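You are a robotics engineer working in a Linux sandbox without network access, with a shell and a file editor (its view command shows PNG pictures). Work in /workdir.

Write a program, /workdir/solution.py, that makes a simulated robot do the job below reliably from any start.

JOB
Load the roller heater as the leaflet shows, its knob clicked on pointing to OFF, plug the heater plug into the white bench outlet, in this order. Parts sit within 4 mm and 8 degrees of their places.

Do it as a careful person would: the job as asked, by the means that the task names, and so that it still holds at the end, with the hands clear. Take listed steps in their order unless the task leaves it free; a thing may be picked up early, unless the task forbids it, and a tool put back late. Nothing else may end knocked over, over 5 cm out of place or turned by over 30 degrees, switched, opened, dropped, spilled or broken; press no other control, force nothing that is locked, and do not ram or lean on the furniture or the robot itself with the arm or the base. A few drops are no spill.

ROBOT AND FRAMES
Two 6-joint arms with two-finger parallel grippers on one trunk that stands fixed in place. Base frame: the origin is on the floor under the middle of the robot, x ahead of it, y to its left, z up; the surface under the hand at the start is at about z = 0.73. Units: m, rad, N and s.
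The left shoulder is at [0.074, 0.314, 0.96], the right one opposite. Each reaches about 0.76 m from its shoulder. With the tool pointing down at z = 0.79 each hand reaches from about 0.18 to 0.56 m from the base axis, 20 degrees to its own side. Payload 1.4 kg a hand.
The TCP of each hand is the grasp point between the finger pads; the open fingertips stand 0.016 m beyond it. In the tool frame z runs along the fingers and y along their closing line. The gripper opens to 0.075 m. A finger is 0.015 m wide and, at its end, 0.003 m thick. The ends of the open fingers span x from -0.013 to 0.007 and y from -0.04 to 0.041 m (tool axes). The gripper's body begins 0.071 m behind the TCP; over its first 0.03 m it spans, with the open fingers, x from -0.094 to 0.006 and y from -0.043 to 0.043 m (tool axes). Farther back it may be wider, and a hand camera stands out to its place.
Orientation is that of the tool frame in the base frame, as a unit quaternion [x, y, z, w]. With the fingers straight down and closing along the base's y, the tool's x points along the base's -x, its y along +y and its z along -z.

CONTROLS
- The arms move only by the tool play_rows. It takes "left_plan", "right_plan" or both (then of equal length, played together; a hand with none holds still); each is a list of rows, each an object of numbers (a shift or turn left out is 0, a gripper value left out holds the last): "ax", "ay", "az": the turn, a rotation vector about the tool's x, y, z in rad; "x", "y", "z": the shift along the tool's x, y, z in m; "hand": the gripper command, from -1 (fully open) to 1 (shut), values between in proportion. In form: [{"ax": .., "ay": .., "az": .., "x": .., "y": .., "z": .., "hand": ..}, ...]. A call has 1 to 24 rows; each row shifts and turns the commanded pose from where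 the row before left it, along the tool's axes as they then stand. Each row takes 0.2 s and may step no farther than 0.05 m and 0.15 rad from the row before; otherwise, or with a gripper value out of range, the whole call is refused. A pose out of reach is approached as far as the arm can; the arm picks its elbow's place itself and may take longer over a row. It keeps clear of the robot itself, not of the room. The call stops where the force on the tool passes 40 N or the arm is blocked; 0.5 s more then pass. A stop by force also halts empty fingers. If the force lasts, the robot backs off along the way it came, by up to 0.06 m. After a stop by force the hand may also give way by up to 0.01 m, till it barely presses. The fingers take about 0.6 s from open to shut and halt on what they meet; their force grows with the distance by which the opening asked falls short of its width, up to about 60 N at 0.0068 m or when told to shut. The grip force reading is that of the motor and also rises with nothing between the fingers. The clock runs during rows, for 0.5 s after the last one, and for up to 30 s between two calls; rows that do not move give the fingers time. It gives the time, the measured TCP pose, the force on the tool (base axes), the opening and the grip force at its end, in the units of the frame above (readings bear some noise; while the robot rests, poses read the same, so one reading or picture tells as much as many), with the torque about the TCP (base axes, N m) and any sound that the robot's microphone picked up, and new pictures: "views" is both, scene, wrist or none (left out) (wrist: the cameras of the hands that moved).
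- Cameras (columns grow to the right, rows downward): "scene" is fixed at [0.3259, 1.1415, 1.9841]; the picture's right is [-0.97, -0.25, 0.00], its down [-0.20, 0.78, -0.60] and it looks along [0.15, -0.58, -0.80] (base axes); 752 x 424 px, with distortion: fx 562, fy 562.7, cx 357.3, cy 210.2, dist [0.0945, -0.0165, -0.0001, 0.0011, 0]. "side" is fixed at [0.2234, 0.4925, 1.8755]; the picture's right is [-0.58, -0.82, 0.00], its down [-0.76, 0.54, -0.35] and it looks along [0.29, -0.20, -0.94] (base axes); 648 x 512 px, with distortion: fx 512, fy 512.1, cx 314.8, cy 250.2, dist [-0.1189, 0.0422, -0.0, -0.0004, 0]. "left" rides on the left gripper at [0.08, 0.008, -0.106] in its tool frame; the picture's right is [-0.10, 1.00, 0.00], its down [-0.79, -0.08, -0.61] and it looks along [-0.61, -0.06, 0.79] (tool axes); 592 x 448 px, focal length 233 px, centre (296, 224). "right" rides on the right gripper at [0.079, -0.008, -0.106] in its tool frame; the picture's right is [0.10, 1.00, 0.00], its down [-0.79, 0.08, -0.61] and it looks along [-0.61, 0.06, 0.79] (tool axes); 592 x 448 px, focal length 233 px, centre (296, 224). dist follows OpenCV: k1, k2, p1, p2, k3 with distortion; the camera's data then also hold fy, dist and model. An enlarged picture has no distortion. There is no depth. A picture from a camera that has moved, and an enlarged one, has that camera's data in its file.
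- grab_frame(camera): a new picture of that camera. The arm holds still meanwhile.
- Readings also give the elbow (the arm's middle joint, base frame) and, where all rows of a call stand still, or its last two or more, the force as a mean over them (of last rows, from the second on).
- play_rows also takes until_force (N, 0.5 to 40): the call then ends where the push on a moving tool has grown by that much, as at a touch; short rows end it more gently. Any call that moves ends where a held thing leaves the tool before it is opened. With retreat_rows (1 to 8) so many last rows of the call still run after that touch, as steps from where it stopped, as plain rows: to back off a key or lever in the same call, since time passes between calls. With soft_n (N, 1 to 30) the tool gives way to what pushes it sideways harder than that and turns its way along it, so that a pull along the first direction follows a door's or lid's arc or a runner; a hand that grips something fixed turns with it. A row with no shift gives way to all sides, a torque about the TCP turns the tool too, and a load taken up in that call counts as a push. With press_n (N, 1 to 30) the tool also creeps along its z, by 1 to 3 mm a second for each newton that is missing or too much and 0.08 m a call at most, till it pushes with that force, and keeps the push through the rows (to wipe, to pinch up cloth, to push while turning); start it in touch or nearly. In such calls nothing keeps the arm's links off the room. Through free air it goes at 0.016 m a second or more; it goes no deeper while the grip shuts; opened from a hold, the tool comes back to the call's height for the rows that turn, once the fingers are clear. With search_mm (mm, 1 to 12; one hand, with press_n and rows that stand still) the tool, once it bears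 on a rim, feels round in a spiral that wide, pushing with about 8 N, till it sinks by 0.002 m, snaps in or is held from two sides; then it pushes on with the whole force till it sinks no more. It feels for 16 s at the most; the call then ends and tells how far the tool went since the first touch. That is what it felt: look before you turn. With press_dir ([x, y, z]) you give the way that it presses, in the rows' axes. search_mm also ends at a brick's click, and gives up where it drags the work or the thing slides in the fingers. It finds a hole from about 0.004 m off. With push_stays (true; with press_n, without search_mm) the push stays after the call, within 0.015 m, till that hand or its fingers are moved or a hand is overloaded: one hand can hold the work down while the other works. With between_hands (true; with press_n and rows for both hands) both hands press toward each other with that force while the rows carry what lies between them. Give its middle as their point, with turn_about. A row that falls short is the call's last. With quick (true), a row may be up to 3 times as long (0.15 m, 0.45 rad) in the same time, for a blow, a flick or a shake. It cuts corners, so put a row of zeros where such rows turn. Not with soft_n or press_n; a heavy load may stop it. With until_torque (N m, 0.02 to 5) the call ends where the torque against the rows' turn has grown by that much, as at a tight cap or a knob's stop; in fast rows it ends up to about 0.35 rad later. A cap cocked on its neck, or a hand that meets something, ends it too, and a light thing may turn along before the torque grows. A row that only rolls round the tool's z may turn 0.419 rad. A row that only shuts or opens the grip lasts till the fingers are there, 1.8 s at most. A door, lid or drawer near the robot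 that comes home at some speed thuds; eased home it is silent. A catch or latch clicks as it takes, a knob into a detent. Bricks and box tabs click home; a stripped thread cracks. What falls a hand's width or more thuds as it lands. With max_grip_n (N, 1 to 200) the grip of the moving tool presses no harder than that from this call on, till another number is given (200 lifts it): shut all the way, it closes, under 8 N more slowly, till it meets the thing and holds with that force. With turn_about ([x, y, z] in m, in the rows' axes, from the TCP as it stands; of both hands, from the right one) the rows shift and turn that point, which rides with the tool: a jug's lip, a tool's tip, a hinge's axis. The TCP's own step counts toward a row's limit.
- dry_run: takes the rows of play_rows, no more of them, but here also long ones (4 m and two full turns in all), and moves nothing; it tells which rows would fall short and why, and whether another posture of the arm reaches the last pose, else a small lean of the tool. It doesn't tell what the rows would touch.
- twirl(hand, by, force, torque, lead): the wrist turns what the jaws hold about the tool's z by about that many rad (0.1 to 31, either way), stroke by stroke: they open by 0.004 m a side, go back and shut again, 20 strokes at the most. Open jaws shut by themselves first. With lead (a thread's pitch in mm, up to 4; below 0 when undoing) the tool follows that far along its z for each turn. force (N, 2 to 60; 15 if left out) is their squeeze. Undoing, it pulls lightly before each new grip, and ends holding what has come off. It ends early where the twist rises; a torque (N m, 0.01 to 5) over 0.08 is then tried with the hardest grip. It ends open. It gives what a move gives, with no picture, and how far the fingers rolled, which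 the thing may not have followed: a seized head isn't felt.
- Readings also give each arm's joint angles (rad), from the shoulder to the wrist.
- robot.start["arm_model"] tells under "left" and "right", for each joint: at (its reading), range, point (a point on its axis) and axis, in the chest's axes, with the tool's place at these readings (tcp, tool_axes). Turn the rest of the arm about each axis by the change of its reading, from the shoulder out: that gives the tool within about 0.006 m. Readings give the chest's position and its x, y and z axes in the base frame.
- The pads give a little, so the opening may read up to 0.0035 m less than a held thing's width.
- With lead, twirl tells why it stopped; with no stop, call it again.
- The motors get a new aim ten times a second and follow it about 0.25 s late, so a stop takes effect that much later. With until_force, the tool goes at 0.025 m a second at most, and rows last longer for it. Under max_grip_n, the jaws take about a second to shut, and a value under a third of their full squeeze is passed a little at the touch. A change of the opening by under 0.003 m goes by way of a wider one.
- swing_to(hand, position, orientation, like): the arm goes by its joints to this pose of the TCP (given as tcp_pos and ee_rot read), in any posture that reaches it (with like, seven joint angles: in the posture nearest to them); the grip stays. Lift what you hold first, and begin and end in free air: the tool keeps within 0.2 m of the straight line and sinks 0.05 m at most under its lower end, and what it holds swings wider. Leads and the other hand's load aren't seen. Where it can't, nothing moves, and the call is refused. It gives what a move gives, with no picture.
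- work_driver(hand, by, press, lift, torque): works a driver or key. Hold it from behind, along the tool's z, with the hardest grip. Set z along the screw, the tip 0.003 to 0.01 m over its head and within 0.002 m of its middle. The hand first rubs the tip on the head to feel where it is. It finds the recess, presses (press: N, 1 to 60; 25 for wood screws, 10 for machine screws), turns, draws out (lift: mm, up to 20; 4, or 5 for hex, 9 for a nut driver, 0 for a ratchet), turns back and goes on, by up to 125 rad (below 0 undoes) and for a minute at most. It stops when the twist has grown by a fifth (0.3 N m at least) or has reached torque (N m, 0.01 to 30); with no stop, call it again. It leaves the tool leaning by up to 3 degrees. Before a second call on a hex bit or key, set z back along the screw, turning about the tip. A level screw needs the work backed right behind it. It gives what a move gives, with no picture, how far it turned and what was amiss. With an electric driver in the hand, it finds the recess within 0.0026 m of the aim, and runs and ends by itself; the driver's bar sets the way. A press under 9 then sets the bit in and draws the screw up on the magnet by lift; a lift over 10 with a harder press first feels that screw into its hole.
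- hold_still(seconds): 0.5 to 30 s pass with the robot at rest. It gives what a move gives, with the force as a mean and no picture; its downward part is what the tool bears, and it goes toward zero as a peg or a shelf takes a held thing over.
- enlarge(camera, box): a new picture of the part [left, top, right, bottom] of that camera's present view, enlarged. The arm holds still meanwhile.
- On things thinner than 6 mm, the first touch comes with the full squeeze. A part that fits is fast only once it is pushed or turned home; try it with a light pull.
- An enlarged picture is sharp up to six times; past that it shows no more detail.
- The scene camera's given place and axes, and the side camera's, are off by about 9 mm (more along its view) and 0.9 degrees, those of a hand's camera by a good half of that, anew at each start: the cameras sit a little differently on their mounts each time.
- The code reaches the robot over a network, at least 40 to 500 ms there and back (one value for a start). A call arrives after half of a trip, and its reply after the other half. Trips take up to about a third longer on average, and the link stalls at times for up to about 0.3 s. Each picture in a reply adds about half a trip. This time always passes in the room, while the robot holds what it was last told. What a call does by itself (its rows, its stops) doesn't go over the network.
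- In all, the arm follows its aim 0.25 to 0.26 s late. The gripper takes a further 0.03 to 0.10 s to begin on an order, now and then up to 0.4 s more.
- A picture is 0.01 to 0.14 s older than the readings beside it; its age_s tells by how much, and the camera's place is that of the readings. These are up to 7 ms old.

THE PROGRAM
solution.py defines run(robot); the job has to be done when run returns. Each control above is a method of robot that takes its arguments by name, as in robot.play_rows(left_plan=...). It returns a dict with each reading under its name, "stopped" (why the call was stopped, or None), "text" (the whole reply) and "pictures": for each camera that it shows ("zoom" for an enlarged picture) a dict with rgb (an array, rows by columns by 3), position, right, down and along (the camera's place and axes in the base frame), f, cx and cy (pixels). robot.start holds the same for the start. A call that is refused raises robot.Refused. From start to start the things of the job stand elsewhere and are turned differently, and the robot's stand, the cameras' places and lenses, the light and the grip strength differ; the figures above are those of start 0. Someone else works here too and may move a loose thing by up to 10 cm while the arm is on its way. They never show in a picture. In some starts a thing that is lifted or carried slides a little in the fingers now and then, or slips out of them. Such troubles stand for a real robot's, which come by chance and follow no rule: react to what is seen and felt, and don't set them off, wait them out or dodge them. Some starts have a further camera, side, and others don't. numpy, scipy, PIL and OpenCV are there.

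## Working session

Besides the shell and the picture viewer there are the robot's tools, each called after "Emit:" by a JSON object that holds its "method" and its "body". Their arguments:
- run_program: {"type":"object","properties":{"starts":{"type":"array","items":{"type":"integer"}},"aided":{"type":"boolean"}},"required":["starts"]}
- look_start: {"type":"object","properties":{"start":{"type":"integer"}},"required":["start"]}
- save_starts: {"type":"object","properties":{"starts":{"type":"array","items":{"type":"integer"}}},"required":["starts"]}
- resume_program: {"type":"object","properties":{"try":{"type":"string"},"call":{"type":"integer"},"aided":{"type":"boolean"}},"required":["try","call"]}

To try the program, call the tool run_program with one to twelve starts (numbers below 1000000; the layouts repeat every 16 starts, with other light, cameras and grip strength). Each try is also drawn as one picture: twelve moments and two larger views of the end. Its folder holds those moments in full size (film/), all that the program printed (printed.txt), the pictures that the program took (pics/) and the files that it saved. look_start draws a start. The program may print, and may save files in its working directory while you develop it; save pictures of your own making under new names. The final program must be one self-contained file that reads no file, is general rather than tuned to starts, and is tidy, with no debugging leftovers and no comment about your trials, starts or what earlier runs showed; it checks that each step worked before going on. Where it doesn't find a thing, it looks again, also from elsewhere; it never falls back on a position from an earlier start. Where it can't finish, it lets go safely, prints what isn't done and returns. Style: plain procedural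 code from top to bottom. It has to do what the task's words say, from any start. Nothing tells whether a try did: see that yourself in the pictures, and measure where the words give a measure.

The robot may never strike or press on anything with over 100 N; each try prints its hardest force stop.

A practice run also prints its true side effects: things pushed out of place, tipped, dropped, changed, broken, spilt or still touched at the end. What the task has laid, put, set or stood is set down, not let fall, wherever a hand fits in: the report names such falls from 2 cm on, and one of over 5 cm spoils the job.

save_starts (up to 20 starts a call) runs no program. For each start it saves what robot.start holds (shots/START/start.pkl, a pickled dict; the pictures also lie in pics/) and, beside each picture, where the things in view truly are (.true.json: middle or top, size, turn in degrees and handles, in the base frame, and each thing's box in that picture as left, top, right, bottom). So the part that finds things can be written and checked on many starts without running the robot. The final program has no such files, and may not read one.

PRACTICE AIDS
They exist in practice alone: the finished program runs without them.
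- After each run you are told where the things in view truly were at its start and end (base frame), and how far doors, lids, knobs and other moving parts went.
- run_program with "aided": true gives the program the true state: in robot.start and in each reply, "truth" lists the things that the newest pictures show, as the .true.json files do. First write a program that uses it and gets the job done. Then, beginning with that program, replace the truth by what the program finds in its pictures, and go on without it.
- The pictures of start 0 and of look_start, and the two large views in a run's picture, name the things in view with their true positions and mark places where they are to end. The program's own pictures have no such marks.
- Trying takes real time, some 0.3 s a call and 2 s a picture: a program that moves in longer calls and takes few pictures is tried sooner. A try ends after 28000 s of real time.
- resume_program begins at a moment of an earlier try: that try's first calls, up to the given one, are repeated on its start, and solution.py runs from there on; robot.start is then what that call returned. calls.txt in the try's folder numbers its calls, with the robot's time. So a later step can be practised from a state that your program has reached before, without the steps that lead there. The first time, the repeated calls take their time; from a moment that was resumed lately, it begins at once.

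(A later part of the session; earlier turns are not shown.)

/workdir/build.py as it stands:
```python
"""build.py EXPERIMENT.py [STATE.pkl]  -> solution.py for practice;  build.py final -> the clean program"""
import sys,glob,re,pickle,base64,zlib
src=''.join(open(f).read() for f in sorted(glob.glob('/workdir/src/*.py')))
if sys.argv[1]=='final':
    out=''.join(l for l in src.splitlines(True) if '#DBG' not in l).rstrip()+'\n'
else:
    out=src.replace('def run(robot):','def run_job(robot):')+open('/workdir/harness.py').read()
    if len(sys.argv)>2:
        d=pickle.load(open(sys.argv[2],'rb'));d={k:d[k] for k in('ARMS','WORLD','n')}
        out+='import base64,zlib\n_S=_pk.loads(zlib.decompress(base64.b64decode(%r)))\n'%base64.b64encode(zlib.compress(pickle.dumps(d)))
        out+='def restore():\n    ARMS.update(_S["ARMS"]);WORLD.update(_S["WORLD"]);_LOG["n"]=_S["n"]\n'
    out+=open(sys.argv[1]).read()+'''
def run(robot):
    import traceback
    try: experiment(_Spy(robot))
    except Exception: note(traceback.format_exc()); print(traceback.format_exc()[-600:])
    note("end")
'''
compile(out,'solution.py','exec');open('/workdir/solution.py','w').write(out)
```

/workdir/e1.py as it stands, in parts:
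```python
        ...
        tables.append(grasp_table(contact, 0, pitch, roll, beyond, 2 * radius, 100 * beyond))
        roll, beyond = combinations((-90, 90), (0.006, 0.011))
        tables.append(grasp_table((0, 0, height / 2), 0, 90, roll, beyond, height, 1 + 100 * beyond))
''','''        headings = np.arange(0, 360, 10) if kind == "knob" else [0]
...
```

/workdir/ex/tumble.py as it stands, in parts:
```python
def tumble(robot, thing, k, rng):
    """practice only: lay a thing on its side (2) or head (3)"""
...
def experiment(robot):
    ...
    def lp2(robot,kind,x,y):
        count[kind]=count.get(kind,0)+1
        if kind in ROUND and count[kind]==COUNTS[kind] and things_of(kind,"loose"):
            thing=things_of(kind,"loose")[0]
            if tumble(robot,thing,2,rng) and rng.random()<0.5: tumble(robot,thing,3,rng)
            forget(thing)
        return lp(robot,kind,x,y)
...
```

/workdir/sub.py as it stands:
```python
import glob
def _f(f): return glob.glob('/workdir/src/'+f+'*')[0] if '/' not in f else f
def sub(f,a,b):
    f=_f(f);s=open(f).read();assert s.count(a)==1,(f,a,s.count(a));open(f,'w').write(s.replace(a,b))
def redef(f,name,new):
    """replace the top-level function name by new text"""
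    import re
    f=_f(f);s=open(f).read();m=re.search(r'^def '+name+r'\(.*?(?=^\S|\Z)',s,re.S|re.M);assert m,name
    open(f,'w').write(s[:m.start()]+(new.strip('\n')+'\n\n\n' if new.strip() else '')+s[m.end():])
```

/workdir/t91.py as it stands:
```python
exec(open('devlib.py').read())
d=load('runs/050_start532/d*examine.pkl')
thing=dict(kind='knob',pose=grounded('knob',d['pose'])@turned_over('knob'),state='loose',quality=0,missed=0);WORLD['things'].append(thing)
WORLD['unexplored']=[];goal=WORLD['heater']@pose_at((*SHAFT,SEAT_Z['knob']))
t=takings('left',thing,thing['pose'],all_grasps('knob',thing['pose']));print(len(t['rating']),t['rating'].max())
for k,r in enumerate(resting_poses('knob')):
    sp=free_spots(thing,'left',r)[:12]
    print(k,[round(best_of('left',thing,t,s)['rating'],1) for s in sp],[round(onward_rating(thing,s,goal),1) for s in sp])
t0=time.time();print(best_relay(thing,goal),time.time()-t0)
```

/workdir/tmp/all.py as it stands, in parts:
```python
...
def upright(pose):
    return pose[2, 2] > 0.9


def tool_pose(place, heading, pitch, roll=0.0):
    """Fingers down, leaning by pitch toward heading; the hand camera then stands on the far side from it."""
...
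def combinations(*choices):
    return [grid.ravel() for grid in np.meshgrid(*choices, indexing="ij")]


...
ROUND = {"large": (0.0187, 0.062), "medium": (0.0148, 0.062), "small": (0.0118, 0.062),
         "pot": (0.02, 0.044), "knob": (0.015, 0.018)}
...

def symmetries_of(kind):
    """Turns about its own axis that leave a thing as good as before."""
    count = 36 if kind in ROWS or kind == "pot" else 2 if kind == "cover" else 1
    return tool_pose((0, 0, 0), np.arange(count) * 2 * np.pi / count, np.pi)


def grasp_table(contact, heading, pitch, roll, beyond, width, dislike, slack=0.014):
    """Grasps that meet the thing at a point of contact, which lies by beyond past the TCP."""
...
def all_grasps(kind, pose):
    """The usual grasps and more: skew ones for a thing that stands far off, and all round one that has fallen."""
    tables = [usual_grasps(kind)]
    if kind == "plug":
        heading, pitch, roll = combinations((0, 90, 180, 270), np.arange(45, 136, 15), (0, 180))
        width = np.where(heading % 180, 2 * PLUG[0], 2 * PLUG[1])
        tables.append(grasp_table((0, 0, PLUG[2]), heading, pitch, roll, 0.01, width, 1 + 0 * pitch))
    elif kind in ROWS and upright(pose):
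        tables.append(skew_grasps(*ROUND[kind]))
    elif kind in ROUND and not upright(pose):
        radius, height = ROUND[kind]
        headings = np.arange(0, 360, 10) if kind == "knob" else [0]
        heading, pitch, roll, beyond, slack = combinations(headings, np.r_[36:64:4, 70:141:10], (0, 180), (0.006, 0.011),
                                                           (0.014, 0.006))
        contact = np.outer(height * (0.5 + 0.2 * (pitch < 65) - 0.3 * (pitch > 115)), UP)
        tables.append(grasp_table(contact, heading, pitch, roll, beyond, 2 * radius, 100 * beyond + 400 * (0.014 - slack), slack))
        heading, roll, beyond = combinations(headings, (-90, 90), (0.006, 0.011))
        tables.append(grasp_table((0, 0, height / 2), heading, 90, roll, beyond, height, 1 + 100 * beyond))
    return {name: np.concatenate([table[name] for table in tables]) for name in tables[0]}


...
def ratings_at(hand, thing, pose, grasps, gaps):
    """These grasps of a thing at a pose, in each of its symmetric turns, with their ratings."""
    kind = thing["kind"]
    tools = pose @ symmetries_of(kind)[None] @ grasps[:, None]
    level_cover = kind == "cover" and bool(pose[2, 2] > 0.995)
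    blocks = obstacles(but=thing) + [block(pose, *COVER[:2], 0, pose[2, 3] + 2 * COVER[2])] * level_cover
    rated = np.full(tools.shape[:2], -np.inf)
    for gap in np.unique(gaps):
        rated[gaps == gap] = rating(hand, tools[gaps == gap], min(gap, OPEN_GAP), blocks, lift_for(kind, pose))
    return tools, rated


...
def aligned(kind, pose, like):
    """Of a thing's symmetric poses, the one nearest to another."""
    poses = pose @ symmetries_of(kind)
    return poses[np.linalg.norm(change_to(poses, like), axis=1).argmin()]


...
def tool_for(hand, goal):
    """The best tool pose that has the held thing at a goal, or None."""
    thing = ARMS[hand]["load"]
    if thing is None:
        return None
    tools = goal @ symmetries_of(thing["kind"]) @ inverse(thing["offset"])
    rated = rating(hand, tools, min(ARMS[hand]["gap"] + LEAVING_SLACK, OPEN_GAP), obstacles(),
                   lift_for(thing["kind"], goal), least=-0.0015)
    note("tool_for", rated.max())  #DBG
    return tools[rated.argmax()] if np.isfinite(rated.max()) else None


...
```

```bash
cd /workdir && grep -n "symmetries_of" src/* && python - <<'E'
from sub import *
redef('55','symmetries_of','''def alike_poses(kind, pose):
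    """A pose, turned about the thing's axis in the ways that are as good; a knob's pointer counts once it stands."""
    count = 2 if kind == "cover" else 1 if kind == "plug" or kind == "knob" and upright(pose) else 36
    return pose @ tool_pose((0, 0, 0), np.arange(count) * 2 * np.pi / count, np.pi)
''')
sub('55','pose @ symmetries_of(kind)[None] @ grasps[:, None]','alike_poses(kind, pose)[None] @ grasps[:, None]')
sub('60','poses = pose @ symmetries_of(kind)','poses = alike_poses(kind, pose)')
sub('60','goal @ symmetries_of(thing["kind"]) @','alike_poses(thing["kind"], goal) @')
sub('55','''        headings = np.arange(0, 360, 10) if kind == "knob" else [0]
        heading, pitch, roll, beyond, slack = combinations(headings, np.r_[36:64:4, 70:141:10], (0, 180), (0.006, 0.011),
                                                           (0.014, 0.006))
''','''        pitch, roll, beyond, slack = combinations(np.r_[36:64:4, 70:120:10, 120:145:4], (0, 180), (0.006, 0.011), (0.014, 0.006))
''')
sub('55','grasp_table(contact, heading, pitch, roll, beyond, 2 * radius, 100 * beyond + 400','grasp_table(contact, 0, pitch, roll, beyond, 2 * radius, 100 * beyond + 400')
sub('55','''        heading, roll, beyond = combinations(headings, (-90, 90), (0.006, 0.011))
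        tables.append(grasp_table((0, 0, height / 2), heading, 90''','''        roll, beyond = combinations((-90, 90), (0.006, 0.011))
        tables.append(grasp_table((0, 0, height / 2), 0, 90''')
E
grep -n "symmetries_of" src/* ex/tumble.py ex/drop*.py; python t91.py | sed 's/np.float64//g'; grep -n "def fit_thing" -A22 src/42* | cut -d- -f2-;  grep -n "def pointer_yaw" -A32 src/42* | cut -d- -f2-
```

```text
src/55_plan.py:8:def symmetries_of(kind):
src/55_plan.py:110:    tools = pose @ symmetries_of(kind)[None] @ grasps[:, None]
src/60_handle.py:10:    poses = pose @ symmetries_of(kind)
src/60_handle.py:128:    tools = goal @ symmetries_of(thing["kind"]) @ inverse(thing["offset"])
32 -0.8562081981569075
0 [(-inf), (-inf), (-inf), (-inf), (-inf), (-inf), (-inf), (-inf), (-inf), (-inf), (-inf), (-inf)] [(-0.5), (-0.6), (-0.7), (-1.2), (-1.9), (-1.6), (-1.0), (-0.6), (-0.5), (-0.6), (-0.8), (-1.3)]
1 [(-inf), (-inf), (-inf), (-inf), (-inf), (-inf), (-inf), (-inf), (-inf), (-inf), (-inf), (-inf)] [(-0.6), (-1.0), (-1.5), (-1.9), (-1.1), (-0.6), (-0.5), (-0.4), (-0.5), (-0.9), (-1.4), (-2.1)]
2 [(-inf), (-inf), (-inf), (-3.1), (-2.7), (-2.8), (-2.6), (-inf), (-inf), (-inf), (-2.9), (-2.4)] [-inf, -inf, (-2.8), -inf, -inf, -inf, -inf, (-3.8), -inf, -inf, -inf, (-2.6)]
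3 [(-1.1), (-1.1), (-1.1), (-1.1), (-1.1), (-1.1), (-1.1), (-1.1), (-1.1), (-1.1), (-1.1), (-1.1)] [-inf, -inf, -inf, -inf, -inf, -inf, -inf, -inf, -inf, -inf, -inf, -inf]
((-2.5989654743398685), 'left', array([[-0.   ,  0.98 ,  0.197,  0.413],
       [ 0.   , -0.197,  0.98 ,  0.235],
       [ 1.   ,  0.   , -0.   ,  0.745],
       [ 0.   ,  0.   ,  0.   ,  1.   ]])) 4.133139610290527
307:def fit_thing(view, kind, pose, spread, search=0.004, but=None, axes=AXES, enough=0.75):
    """Fit a thing's edges from a pose that is off by about search. Gives the pose and the share of edges met."""
    if kind == "cover":
        return fit_cover(view, pose, spread, axes)
    return fit_or_seek(view, model_of(kind), pose, spread, search, posts(but) + peg_posts(), axes, enough)


203:def pointer_yaw(view, pose):
    """Where the white line on the top of a knob points, and how much brighter than the rest of it it is."""
    angles, radii = np.meshgrid(np.arange(0, 360, 3) * DEGREE, np.linspace(0.005, 0.0115, 5), indexing="ij")
    points = np.stack([radii * np.cos(angles), radii * np.sin(angles), 0 * radii + POINTER_Z], -1)
    light = flat_colours(view, carried(pose, points.reshape(-1, 3)), "light")[0].reshape(radii.shape).mean(1)
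    light = sum(np.roll(light, k) for k in range(-2, 3)) / 5
    return angles[light.argmax(), 0], light.max() - np.median(light)


def dark_lumps(view, height, radius):
    """Places on the bench where something black of this size stands."""
    cell = 0.002
    grid = bench_grid(view, height, cell)
    top, seen = flat_colours(view, grid, "black", "seen")
    lump = np.minimum(top, flat_colours(view, grid - (height - 0.002) * UP, "black")[0])
    score = averaged(top + lump, disc(radius, cell)) / 2 - 1.5 * averaged(lump, disc(radius + 0.014, cell, radius + 0.006))
    score *= (averaged(seen, disc(radius + 0.008, cell)) > 0.95) & well_seen(view, grid)
    return [pose_at((*grid[cell][:2], BENCH_Z)) for cell in peaks(score, 0.45, 0.03 / cell)]


def standing_knobs(view):
    found = []
    for pose in dark_lumps(view, ROUND["knob"][1], 0.014):
        yaw, contrast = pointer_yaw(view, pose)
        if contrast > 0.4:
            found.append(("knob", pose @ pose_at(turn=yaw * UP)))
    return found


def lying_plugs(view):
    """Rough poses of the plug, round pin up, by its black body between the cord and the bright pins."""
    found = []
    for lump in dark_lumps(view, 2 * PLUG[0], 0.012):
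```

```bash
cd /workdir && python - <<'E'
s=open('ex/tumble.py').read()
s=s.replace('if kind in ROUND and count[kind]','if kind in ("knob","pot") and count[kind]').replace('rng.random()<0.5','rng.random()<0.7')
open('ex/tumble2.py','w').write(s)
E
python build.py ex/tumble2.py
```

```text
(no output)
```

Emit:
{"method": "run_program", "body": {"starts": [532,536,538,539,540,541]}}

```text
start 532: the program ran to its end; ended at 1269 s after 661 calls; force stops 0; side effects: none; picture: runs/051_start532/film.png
truly, at the start (base frame, m): large heated roller middle [0.375, 0.026, 0.761], turned -83.0 degrees; large heated roller middle [0.445, -0.233, 0.761], turned -51.0 degrees; large heated roller middle [0.312, -0.118, 0.761], turned -77.0 degrees; large heated roller middle [0.462, -0.085, 0.761], turned 112.0 degrees; medium heated roller middle [0.437, 0.097, 0.761], turned 95.0 degrees; medium heated roller middle [0.513, 0.07, 0.761], turned -110.0 degrees; medium heated roller middle [0.764, 0.182, 0.761], turned 42.0 degrees; medium heated roller middle [0.455, 0.228, 0.761], turned 167.0 degrees; small heated roller middle [0.444, 0.339, 0.761], turned -112.0 degrees; small heated roller middle [0.367, 0.136, 0.761], turned -93.0 degrees; small heated roller middle [0.496, -0.033, 0.761], turned 26.0 degrees; small heated roller middle [0.61, -0.225, 0.761], turned 69.0 degrees; small heated roller middle [0.485, -0.173, 0.761], turned 76.0 degrees; roller pin pot middle [0.455, 0.437, 0.752], turned -82.0 degrees; clear roller cover middle [0.647, 0.623, 0.779], turned -100.0 degrees; heat knob middle [0.434, 0.583, 0.739], turned 161.0 degrees
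truly, at the end (base frame, m): large heated roller middle [0.629, 0.228, 0.803], turned -52.0 degrees; large heated roller middle [0.658, 0.39, 0.803], turned -23.0 degrees; large heated roller middle [0.648, 0.336, 0.803], turned -28.0 degrees; large heated roller middle [0.639, 0.282, 0.803], turned 121.0 degrees; medium heated roller middle [0.596, 0.345, 0.803], turned 113.0 degrees; medium heated roller middle [0.605, 0.4, 0.803], turned -91.0 degrees; medium heated roller middle [0.576, 0.237, 0.803], turned -5.0 degrees; medium heated roller middle [0.586, 0.292, 0.803], turned 169.0 degrees; small heated roller middle [0.529, 0.242, 0.803], turned -122.0 degrees; small heated roller middle [0.537, 0.285, 0.803], turned -93.0 degrees; small heated roller middle [0.544, 0.327, 0.803], turned 55.0 degrees; small heated roller middle [0.56, 0.412, 0.803], turned 126.0 degrees; small heated roller middle [0.552, 0.37, 0.803], turned 100.0 degrees; roller pin pot middle [0.613, 0.161, 0.774], turned -93.0 degrees; clear roller cover middle [0.596, 0.318, 0.815], turned -100.0 degrees; heat knob middle [0.524, 0.177, 0.775], turned -100.0 degrees
The large roller slipped out of the left hand.
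The heater is loaded and plugged in.

start 536: the program ran to its end; ended at 1089 s after 609 calls; force stops 0; side effects: none; picture: runs/051_start536/film.png
truly, at the start (base frame, m): large heated roller middle [0.459, 0.346, 0.761], turned 177.0 degrees; large heated roller middle [0.402, 0.06, 0.761], turned 6.0 degrees; large heated roller middle [0.687, 0.092, 0.761], turned 43.0 degrees; large heated roller middle [0.511, 0.048, 0.761], turned -140.0 degrees; medium heated roller middle [0.685, -0.169, 0.761], turned 67.0 degrees; medium heated roller middle [0.39, -0.086, 0.761], turned 54.0 degrees; medium heated roller middle [0.361, -0.156, 0.761], turned -59.0 degrees; medium heated roller middle [0.505, 0.417, 0.761], turned -25.0 degrees; small heated roller middle [0.481, -0.036, 0.761], turned -66.0 degrees; small heated roller middle [0.423, 0.127, 0.761], turned -8.0 degrees; small heated roller middle [0.388, 0.258, 0.761], turned 16.0 degrees; small heated roller middle [0.44, -0.198, 0.761], turned -159.0 degrees; small heated roller middle [0.436, 0.229, 0.761], turned -37.0 degrees; roller pin pot middle [0.457, 0.454, 0.752], turned 116.0 degrees; clear roller cover middle [0.568, 0.66, 0.779], turned -92.0 degrees; heat knob middle [0.385, 0.362, 0.739], turned 123.0 degrees
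truly, at the end (base frame, m): large heated roller middle [0.628, 0.228, 0.803], turned 156.0 degrees; large heated roller middle [0.638, 0.282, 0.803], turned 26.0 degrees; large heated roller middle [0.659, 0.39, 0.803], turned 22.0 degrees; large heated roller middle [0.648, 0.336, 0.803], turned -131.0 degrees; medium heated roller middle [0.605, 0.4, 0.803], turned 136.0 degrees; medium heated roller middle [0.585, 0.292, 0.803], turned 94.0 degrees; medium heated roller middle [0.595, 0.346, 0.803], turned -10.0 degrees; medium heated roller middle [0.575, 0.237, 0.803], turned -26.0 degrees; small heated roller middle [0.552, 0.369, 0.803], turned -36.0 degrees; small heated roller middle [0.544, 0.327, 0.803], turned 12.0 degrees; small heated roller middle [0.529, 0.243, 0.803], turned 15.0 degrees; small heated roller middle [0.56, 0.412, 0.803], turned -119.0 degrees; small heated roller middle [0.537, 0.285, 0.803], turned -48.0 degrees; roller pin pot middle [0.613, 0.161, 0.774], turned 122.0 degrees; clear roller cover middle [0.594, 0.318, 0.815], turned -100.0 degrees; heat knob middle [0.524, 0.177, 0.775], turned -100.0 degrees
The heater is loaded and plugged in.

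start 538: the program ran to its end; ended at 1025 s after 542 calls; force stops 0; side effects: none; picture: runs/051_start538/film.png
truly, at the start (base frame, m): large heated roller middle [0.361, -0.018, 0.761], turned -80.0 degrees; large heated roller middle [0.679, -0.143, 0.761], turned -29.0 degrees; large heated roller middle [0.513, 0.138, 0.761], turned -86.0 degrees; large heated roller middle [0.29, -0.078, 0.761], turned 144.0 degrees; medium heated roller middle [0.365, -0.157, 0.761], turned 72.0 degrees; medium heated roller middle [0.739, 0.278, 0.761], turned 134.0 degrees; medium heated roller middle [0.404, 0.309, 0.761], turned 17.0 degrees; medium heated roller middle [0.413, 0.233, 0.761], turned -7.0 degrees; small heated roller middle [0.461, 0.075, 0.761], turned 6.0 degrees; small heated roller middle [0.292, 0.066, 0.761], turned -112.0 degrees; small heated roller middle [0.488, -0.088, 0.761], turned -100.0 degrees; small heated roller middle [0.456, -0.017, 0.761], turned -102.0 degrees; small heated roller middle [0.466, 0.172, 0.761], turned -158.0 degrees; roller pin pot middle [0.391, 0.478, 0.752], turned -118.0 degrees; clear roller cover middle [0.585, 0.77, 0.779], turned -98.0 degrees; heat knob middle [0.416, 0.409, 0.739], turned -53.0 degrees
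truly, at the end (base frame, m): large heated roller middle [0.638, 0.353, 0.803], turned -49.0 degrees; large heated roller middle [0.659, 0.461, 0.803], turned 27.0 degrees; large heated roller middle [0.628, 0.298, 0.803], turned -66.0 degrees; large heated roller middle [0.648, 0.407, 0.803], turned -165.0 degrees; medium heated roller middle [0.605, 0.47, 0.803], turned 133.0 degrees; medium heated roller middle [0.595, 0.417, 0.803], turned 143.0 degrees; medium heated roller middle [0.576, 0.308, 0.803], turned 6.0 degrees; medium heated roller middle [0.586, 0.362, 0.803], turned -7.0 degrees; small heated roller middle [0.537, 0.356, 0.803], turned 26.0 degrees; small heated roller middle [0.544, 0.398, 0.803], turned -60.0 degrees; small heated roller middle [0.56, 0.482, 0.803], turned -70.0 degrees; small heated roller middle [0.552, 0.44, 0.803], turned -72.0 degrees; small heated roller middle [0.528, 0.313, 0.803], turned -139.0 degrees; roller pin pot middle [0.391, 0.478, 0.752], turned -118.0 degrees; clear roller cover middle [0.585, 0.77, 0.779], turned -98.0 degrees; heat knob middle [0.524, 0.248, 0.775], turned -100.0 degrees
Stopped early: error("OpenCV(4.12.0) /io/opencv/modules/imgproc/src/imgwarp.cpp:1703: error: (-215:Assertion failed) !_map1.empty() in function 'remap'\n")
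Not in place: pot, cover, plug

start 539: the program ran to its end; ended at 946 s after 479 calls; force stops 0; side effects: none; picture: runs/051_start539/film.png
truly, at the start (base frame, m): large heated roller middle [0.585, -0.285, 0.761], turned 70.0 degrees; large heated roller middle [0.501, -0.248, 0.761], turned -162.0 degrees; large heated roller middle [0.455, -0.016, 0.761], turned 27.0 degrees; large heated roller middle [0.395, -0.05, 0.761], turned 134.0 degrees; medium heated roller middle [0.403, 0.028, 0.761], turned -86.0 degrees; medium heated roller middle [0.534, 0.002, 0.761], turned 134.0 degrees; medium heated roller middle [0.445, -0.097, 0.761], turned 117.0 degrees; medium heated roller middle [0.479, 0.349, 0.761], turned -47.0 degrees; small heated roller middle [0.405, 0.318, 0.761], turned 3.0 degrees; small heated roller middle [0.427, 0.12, 0.761], turned -100.0 degrees; small heated roller middle [0.36, 0.107, 0.761], turned 112.0 degrees; small heated roller middle [0.337, -0.078, 0.761], turned -58.0 degrees; small heated roller middle [0.377, -0.169, 0.761], turned 17.0 degrees; roller pin pot middle [0.424, 0.47, 0.752], turned 93.0 degrees; clear roller cover middle [0.625, 0.566, 0.779], turned -131.0 degrees; heat knob middle [0.394, 0.193, 0.739], turned -31.0 degrees
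truly, at the end (base frame, m): large heated roller middle [0.658, 0.32, 0.803], turned 89.0 degrees; large heated roller middle [0.649, 0.265, 0.803], turned -133.0 degrees; large heated roller middle [0.628, 0.157, 0.803], turned 76.0 degrees; large heated roller middle [0.638, 0.211, 0.803], turned 173.0 degrees; medium heated roller middle [0.585, 0.221, 0.803], turned -57.0 degrees; medium heated roller middle [0.596, 0.275, 0.803], turned 153.0 degrees; medium heated roller middle [0.605, 0.329, 0.803], turned 156.0 degrees; medium heated roller middle [0.576, 0.167, 0.803], turned -68.0 degrees; small heated roller middle [0.528, 0.171, 0.803], turned -9.0 degrees; small heated roller middle [0.536, 0.214, 0.803], turned -91.0 degrees; small heated roller middle [0.544, 0.256, 0.803], turned 122.0 degrees; small heated roller middle [0.552, 0.298, 0.803], turned -10.0 degrees; small heated roller middle [0.56, 0.341, 0.803], turned 66.0 degrees; roller pin pot middle [0.424, 0.47, 0.752], turned 93.0 degrees; clear roller cover middle [0.625, 0.566, 0.779], turned -131.0 degrees; heat knob middle [0.524, 0.107, 0.775], turned -101.0 degrees
Stopped early: error("OpenCV(4.12.0) /io/opencv/modules/imgproc/src/imgwarp.cpp:1703: error: (-215:Assertion failed) !_map1.empty() in function 'remap'\n")
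Not in place: pot, cover, plug

start 540: the program ran to its end; ended at 1174 s after 661 calls; force stops 0; side effects: none; picture: runs/051_start540/film.png
truly, at the start (base frame, m): large heated roller middle [0.397, 0.197, 0.761], turned 118.0 degrees; large heated roller middle [0.382, -0.221, 0.761], turned 163.0 degrees; large heated roller middle [0.654, -0.176, 0.761], turned 82.0 degrees; large heated roller middle [0.486, 0.053, 0.761], turned -37.0 degrees; medium heated roller middle [0.465, -0.048, 0.761], turned 175.0 degrees; medium heated roller middle [0.45, 0.323, 0.761], turned -20.0 degrees; medium heated roller middle [0.418, -0.159, 0.761], turned 130.0 degrees; medium heated roller middle [0.338, 0.042, 0.761], turned -148.0 degrees; small heated roller middle [0.501, -0.084, 0.761], turned 122.0 degrees; small heated roller middle [0.553, -0.211, 0.761], turned -104.0 degrees; small heated roller middle [0.386, 0.085, 0.761], turned -38.0 degrees; small heated roller middle [0.525, -0.137, 0.761], turned 140.0 degrees; small heated roller middle [0.385, -0.121, 0.761], turned 140.0 degrees; roller pin pot middle [0.423, 0.493, 0.752], turned 139.0 degrees; clear roller cover middle [0.584, 0.652, 0.779], turned 59.0 degrees; heat knob middle [0.428, 0.389, 0.739], turned 61.0 degrees
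truly, at the end (base frame, m): large heated roller middle [0.628, 0.228, 0.803], turned 128.0 degrees; large heated roller middle [0.649, 0.336, 0.803], turned -137.0 degrees; large heated roller middle [0.658, 0.39, 0.803], turned 133.0 degrees; large heated roller middle [0.638, 0.282, 0.803], turned -27.0 degrees; medium heated roller middle [0.595, 0.346, 0.803], turned -157.0 degrees; medium heated roller middle [0.575, 0.237, 0.803], turned -30.0 degrees; medium heated roller middle [0.605, 0.4, 0.803], turned -180.0 degrees; medium heated roller middle [0.585, 0.291, 0.803], turned -118.0 degrees; small heated roller middle [0.537, 0.285, 0.803], turned 152.0 degrees; small heated roller middle [0.559, 0.412, 0.803], turned -63.0 degrees; small heated roller middle [0.529, 0.242, 0.803], turned -17.0 degrees; small heated roller middle [0.551, 0.37, 0.803], turned 170.0 degrees; small heated roller middle [0.544, 0.327, 0.803], turned -179.0 degrees; roller pin pot middle [0.612, 0.161, 0.774], turned 98.0 degrees; clear roller cover middle [0.594, 0.318, 0.815], turned 80.0 degrees; heat knob middle [0.524, 0.177, 0.775], turned -100.0 degrees
The heater is loaded and plugged in.

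start 541: the program ran to its end; ended at 1136 s after 648 calls; force stops 0; side effects: none; picture: runs/051_start541/film.png
truly, at the start (base frame, m): large heated roller middle [0.398, -0.228, 0.761], turned 25.0 degrees; large heated roller middle [0.277, 0.124, 0.761], turned 84.0 degrees; large heated roller middle [0.368, 0.398, 0.761], turned 83.0 degrees; large heated roller middle [0.324, -0.054, 0.761], turned 33.0 degrees; medium heated roller middle [0.346, 0.102, 0.761], turned 68.0 degrees; medium heated roller middle [0.351, 0.01, 0.761], turned -66.0 degrees; medium heated roller middle [0.254, -0.023, 0.761], turned 68.0 degrees; medium heated roller middle [0.318, 0.328, 0.761], turned 161.0 degrees; small heated roller middle [0.44, 0.042, 0.761], turned 75.0 degrees; small heated roller middle [0.397, -0.06, 0.761], turned 16.0 degrees; small heated roller middle [0.318, -0.168, 0.761], turned -160.0 degrees; small heated roller middle [0.295, 0.051, 0.761], turned -148.0 degrees; small heated roller middle [0.523, -0.19, 0.761], turned -30.0 degrees; roller pin pot middle [0.391, 0.48, 0.752], turned -175.0 degrees; clear roller cover middle [0.577, 0.608, 0.779], turned -100.0 degrees; heat knob middle [0.407, 0.743, 0.739], turned -56.0 degrees
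truly, at the end (base frame, m): large heated roller middle [0.588, 0.39, 0.803], turned 145.0 degrees; large heated roller middle [0.568, 0.282, 0.803], turned -176.0 degrees; large heated roller middle [0.558, 0.228, 0.803], turned 55.0 degrees; large heated roller middle [0.577, 0.336, 0.803], turned 145.0 degrees; medium heated roller middle [0.514, 0.292, 0.803], turned 90.0 degrees; medium heated roller middle [0.524, 0.346, 0.803], turned -25.0 degrees; medium heated roller middle [0.534, 0.4, 0.803], turned 136.0 degrees; medium heated roller middle [0.504, 0.238, 0.803], turned -168.0 degrees; small heated roller middle [0.458, 0.243, 0.803], turned 96.0 degrees; small heated roller middle [0.474, 0.327, 0.803], turned 59.0 degrees; small heated roller middle [0.481, 0.369, 0.803], turned -99.0 degrees; small heated roller middle [0.466, 0.285, 0.803], turned -108.0 degrees; small heated roller middle [0.489, 0.411, 0.803], turned 16.0 degrees; roller pin pot middle [0.542, 0.161, 0.774], turned 155.0 degrees; clear roller cover middle [0.524, 0.318, 0.815], turned -100.0 degrees; heat knob middle [0.453, 0.177, 0.775], turned -100.0 degrees
The cover slipped out of the left hand.
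The heater is loaded and plugged in.
```

```bash
cd /workdir && for s in 538 539; do echo == $s; grep -B14 -A34 "Traceback" runs/051_start$s/log.txt | grep -v "settle\|\^\^\|~~" | cut -c1-170 | head -42; done; grep -n "def sample" -A10 src/30* | cut -d- -f2-; grep -n "def shows_top" -A18 src/42* | cut -d- -f2-; grep "TUMBLE" runs/051_*/log.txt | cut -c6-120
```

```text
== 538
 984.7 #523 c45 grip 28.8 30.0 [-0.22  0.03 -0.98  0.21 -0.92  3.32]
 984.7 #523 c45 tool_for -0.7781
 999.4 #528 c45 load 1.0 [ -2.69  -0.34  -1.56  -1.17 -19.66  -4.32] 28.8
 999.4 #528 c45 heater 0.9054 [ 0.14  0.78 -0.11  0.14  0.63  0.61]
1004.2 #531 c45 feel [0. 0.] [ 0.64  0.03  2.02  1.06 -4.89  1.9 ] [0.3 1.3 0.9]
1005.1 #532 c45   text: heard: snap
1005.1 #532 c45 pushed 7 [ 0.09  0.6  -1.48  4.3  -2.18  2.04] [ 2.1 -1.8  6.7]
1010.4 #537 c45 heater 0.9714 [ 0.33  0.39  0.12  0.39  1.08 -0.93]
1010.4 #537 c45 sits 0.9706 [ 0.5   1.11 -1.41 -3.15 -0.44 15.19]
1010.4 #537 c47 text: TUMBLE pot 2 0.4527 left
1010.4 #537 c47 approach left pot [391.45 485.55 730.  ] -1.4544 39.9246
1019.3 #540 c47 Traceback (most recent call last):
  File "solution.py", line 2494, in run_job
    work(robot, steps)
  File "solution.py", line 2484, in work
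    if not (plug_in(robot) if kind == "plug" else load_part(robot, kind, *place)):
  File "solution.py", line 2556, in lp2
    if tumble(robot,thing,2,rng) and rng.random()<0.7: tumble(robot,thing,3,rng)
  File "solution.py", line 2543, in tumble
    got=best[1] and take(robot,best[1],thing,best[2]);globals()["all_grasps"]=ag
  File "solution.py", line 1948, in take
    grasp = approach(robot, hand, thing, goal)
  File "solution.py", line 1928, in approach
    notice(view)
  File "solution.py", line 1524, in notice
    add_sightings(view, [standing_rollers, standing_pots, standing_knobs, lying_plugs, covers, outlets])
  File "solution.py", line 1538, in add_sightings
    if confirmed(view, kind, pose, share) and (kind not in ROWS or shows_top(view, kind, pose)):
  File "solution.py", line 1499, in confirmed
    if flat_colours(view, side[facing(side, view["pose"][:3, 3]), :3], kind)[0].sum() > 4:
  File "solution.py", line 1122, in flat_colours
    return [sample(colours_of(view)[name], pixels, outside=0) for name in names]
  File "solution.py", line 377, in sample
    values = cv2.remap(image, grid, None, cv2.INTER_LINEAR, borderMode=border, borderValue=(outside or 0,) * 3)
cv2.error: OpenCV(4.12.0) /io/opencv/modules/imgproc/src/imgwarp.cpp:1703: error: (-215:Assertion failed) !_map1.empty() in function 'remap'


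== 539
 907.0 #463 c39 feel [0. 0.] [-0.39 -1.05  9.88 -0.96 -2.33 -2.23] [ 3.8 -0.2  5.6]
 909.7 #464 c39 feel [0.25 0.25] [-0.94 -1.14  9.38 -1.52  0.58 -4.05] [-0.9 -0.2  4.6]
 912.4 #465 c39 feel [0.25 0.25] [-1.19 -0.58  9.36  2.13  2.97 -3.88] [-1.8  0.6  5.1]
 915.1 #466 c39 feel [0.25 0.5 ] [-0.96 -0.51  9.46  1.85  3.14 -3.55] [-0.6  0.2  4.9]
 917.7 #467 c39 feel [0.5  0.25] [ 0.91 -0.76  0.08  0.17 -0.46 -4.97] [0.3 0.2 2.5]
 919.0 #468 c39   text: heard: snap
 919.0 #468 c39 pushed 7 [ 0.32  0.26 -1.55 -8.31 -7.38 -5.82] [ 2.3 -0.7  8.3]
 924.9 #473 c39 heater 1.0 [ 0.39  0.29 -0.26 -2.04  2.02 -0.29]
 924.9 #473 c39 sits 0.9706 [ 0.51 -1.31 -1.3   1.53 -1.35 -6.31]
 924.9 #473 c41 text: TUMBLE pot 2 0.4516 left
 924.9 #473 c42 approach left pot [429.96 467.49 730.  ] -1.4821 39.9976
 939.5 #477 c42 Traceback (most recent call last):
  File "solution.py", line 2494, in run_job
    work(robot, steps)
  File "solution.py", line 2484, in work
    if not (plug_in(robot) if kind == "plug" else load_part(robot, kind, *place)):
  File "solution.py", line 2556, in lp2
    if tumble(robot,thing,2,rng) and rng.random()<0.7: tumble(robot,thing,3,rng)
  File "solution.py", line 2543, in tumble
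    got=best[1] and take(robot,best[1],thing,best[2]);globals()["all_grasps"]=ag
  File "solution.py", line 1948, in take
    grasp = approach(robot, hand, thing, goal)
  File "solution.py", line 1928, in approach
    notice(view)
  File "solution.py", line 1524, in notice
    add_sightings(view, [standing_rollers, standing_pots, standing_knobs, lying_plugs, covers, outlets])
  File "solution.py", line 1538, in add_sightings
    if confirmed(view, kind, pose, share) and (kind not in ROWS or shows_top(view, kind, pose)):
  File "solution.py", line 1499, in confirmed
    if flat_colours(view, side[facing(side, view["pose"][:3, 3]), :3], kind)[0].sum() > 4:
  File "solution.py", line 1122, in flat_colours
    return [sample(colours_of(view)[name], pixels, outside=0) for name in names]
  File "solution.py", line 377, in sample
    values = cv2.remap(image, grid, None, cv2.INTER_LINEAR, borderMode=border, borderValue=(outside or 0,) * 3)
cv2.error: OpenCV(4.12.0) /io/opencv/modules/imgproc/src/imgwarp.cpp:1703: error: (-215:Assertion failed) !_map1.empty() in function 'remap'


14:def sample(image, pixels, outside=None):
    flat = np.asarray(pixels, np.float32).reshape(-1, 2)
    grid = np.concatenate([flat, np.zeros((-len(flat) % 1024, 2), np.float32)]).reshape(-1, 1024, 2)
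    border = cv2.BORDER_REPLICATE if outside is None else cv2.BORDER_CONSTANT
    values = cv2.remap(image, grid, None, cv2.INTER_LINEAR, borderMode=border, borderValue=(outside or 0,) * 3)
    return values.reshape((-1,) + image.shape[2:])[:len(flat)].reshape(np.shape(pixels)[:-1] + image.shape[2:])


def in_sight(view, points):
    """Which points lie in the picture and not behind the hand."""
    return sample(view["mask"], project(view, points), outside=255) == 0
181:def shows_top(view, kind, pose):
    """Whether the end that this pose takes for a round thing's top bears the white mark of the top."""
    if kind == "knob":
        return pointer_yaw(view, pose)[1] > 0.4
    radius, height = ROUND[kind]
    if kind == "pot":
        return flat_colours(view, carried(pose, ring(height * UP, 0.6 * radius, 12)[:, :3]), "pot")[0].mean() < 0.5
    dot, rim = (np.median(flat_colours(view, carried(pose, ring(height * UP, size, 12)[:, :3]), "light"))
                for size in (0.0015, radius - 0.003))
    return dot > rim + 0.35


def standing_pots(view):
    """Rough poses of the pot, by its round white label."""
    cell = 0.002
    grid = bench_grid(view, ROUND["pot"][1], cell)
    white, seen = flat_colours(view, grid, "white", "seen")
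    score = averaged(white, disc(0.016, cell)) - 1.5 * averaged(white, disc(0.024, cell, 0.018))
    score *= (averaged(seen, disc(0.022, cell)) > 0.95) & well_seen(view, grid)
051_start532/log.txt: 787.9 #441 c39 text: TUMBLE knob 2 -1.0692 left
051_start532/log.txt: 825.6 #458 c40 text: TUMBLED knob True [0.39 0.13 0.74] [-0.2  -0.98  0.  ]
051_start532/log.txt: 825.6 #458 c43 text: TUMBLE knob 3 -1.0002 left
051_start532/log.txt: 870.6 #476 c44 text: TUMBLED knob True [0.43 0.3  0.75] [ 0. -0. -1.]
051_start532/log.txt:1009.1 #541 c57 text: TUMBLE pot 2 0.6862 left
051_start532/log.txt:1050.7 #559 c58 text: TUMBLED pot True [0.42 0.27 0.75] [-0.2  -0.98  0.  ]
051_start536/log.txt: 640.9 #393 c34 text: TUMBLE knob 2 -1.0372 left
051_start536/log.txt: 673.1 #409 c35 text: TUMBLED knob True [0.4  0.2  0.75] [-0.18 -0.98  0.  ]
051_start536/log.txt: 673.1 #409 c39 text: TUMBLE knob 3 -0.6287 left
051_start536/log.txt: 717.9 #426 c40 text: TUMBLED knob True [0.42 0.31 0.75] [-0. -0. -1.]
051_start536/log.txt: 848.5 #490 c53 text: TUMBLE pot 2 -0.2636 left
051_start536/log.txt: 883.4 #506 c54 text: TUMBLED pot True [0.44 0.45 0.75] [-0.18 -0.98  0.  ]
051_start536/log.txt: 883.4 #506 c55 text: TUMBLE pot 3 -inf None
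051_start538/log.txt: 758.9 #424 c34 text: TUMBLE knob 2 -1.3278 left
051_start538/log.txt: 793.1 #440 c34 text: TUMBLED knob True [0.4  0.24 0.74] [0.17 0.99 0.  ]
051_start538/log.txt:1010.4 #537 c47 text: TUMBLE pot 2 0.4527 left
051_start539/log.txt: 759.0 #401 c34 text: TUMBLE knob 2 -0.5321 left
051_start539/log.txt: 800.0 #419 c35 text: TUMBLED knob True [0.42 0.18 0.75] [-0.19 -0.98  0.  ]
051_start539/log.txt: 924.9 #473 c41 text: TUMBLE pot 2 0.4516 left
051_start540/log.txt: 698.4 #420 c32 text: TUMBLE knob 2 -1.1162 left
051_start540/log.txt: 732.9 #437 c33 text: TUMBLED knob True [0.39 0.17 0.74] [0.17 0.98 0.  ]
051_start540/log.txt: 840.7 #490 c41 text: TUMBLE pot 2 0.0074 left
051_start540/log.txt: 883.1 #508 c42 text: TUMBLED pot True [0.42 0.17 0.75] [-0.98  0.17 -0.  ]
051_start541/log.txt: 603.5 #379 c27 text: TUMBLE knob 2 -1.5615 left
051_start541/log.txt: 638.9 #396 c28 text: TUMBLED knob True [0.36 0.26 0.74] [-0.15 -0.99  0.  ]
051_start541/log.txt: 638.9 #396 c32 text: TUMBLE knob 3 -5.6397 left
051_start541/log.txt: 685.8 #416 c35 text: TUMBLED knob True [0.36 0.13 0.75] [-0. -0. -1.]
051_start541/log.txt: 850.9 #487 c91 text: TUMBLE pot 2 0.626 left
051_start541/log.txt: 887.9 #504 c91 text: TUMBLED pot True [0.36 0.41 0.75] [ 0.15  0.99 -0.  ]
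```

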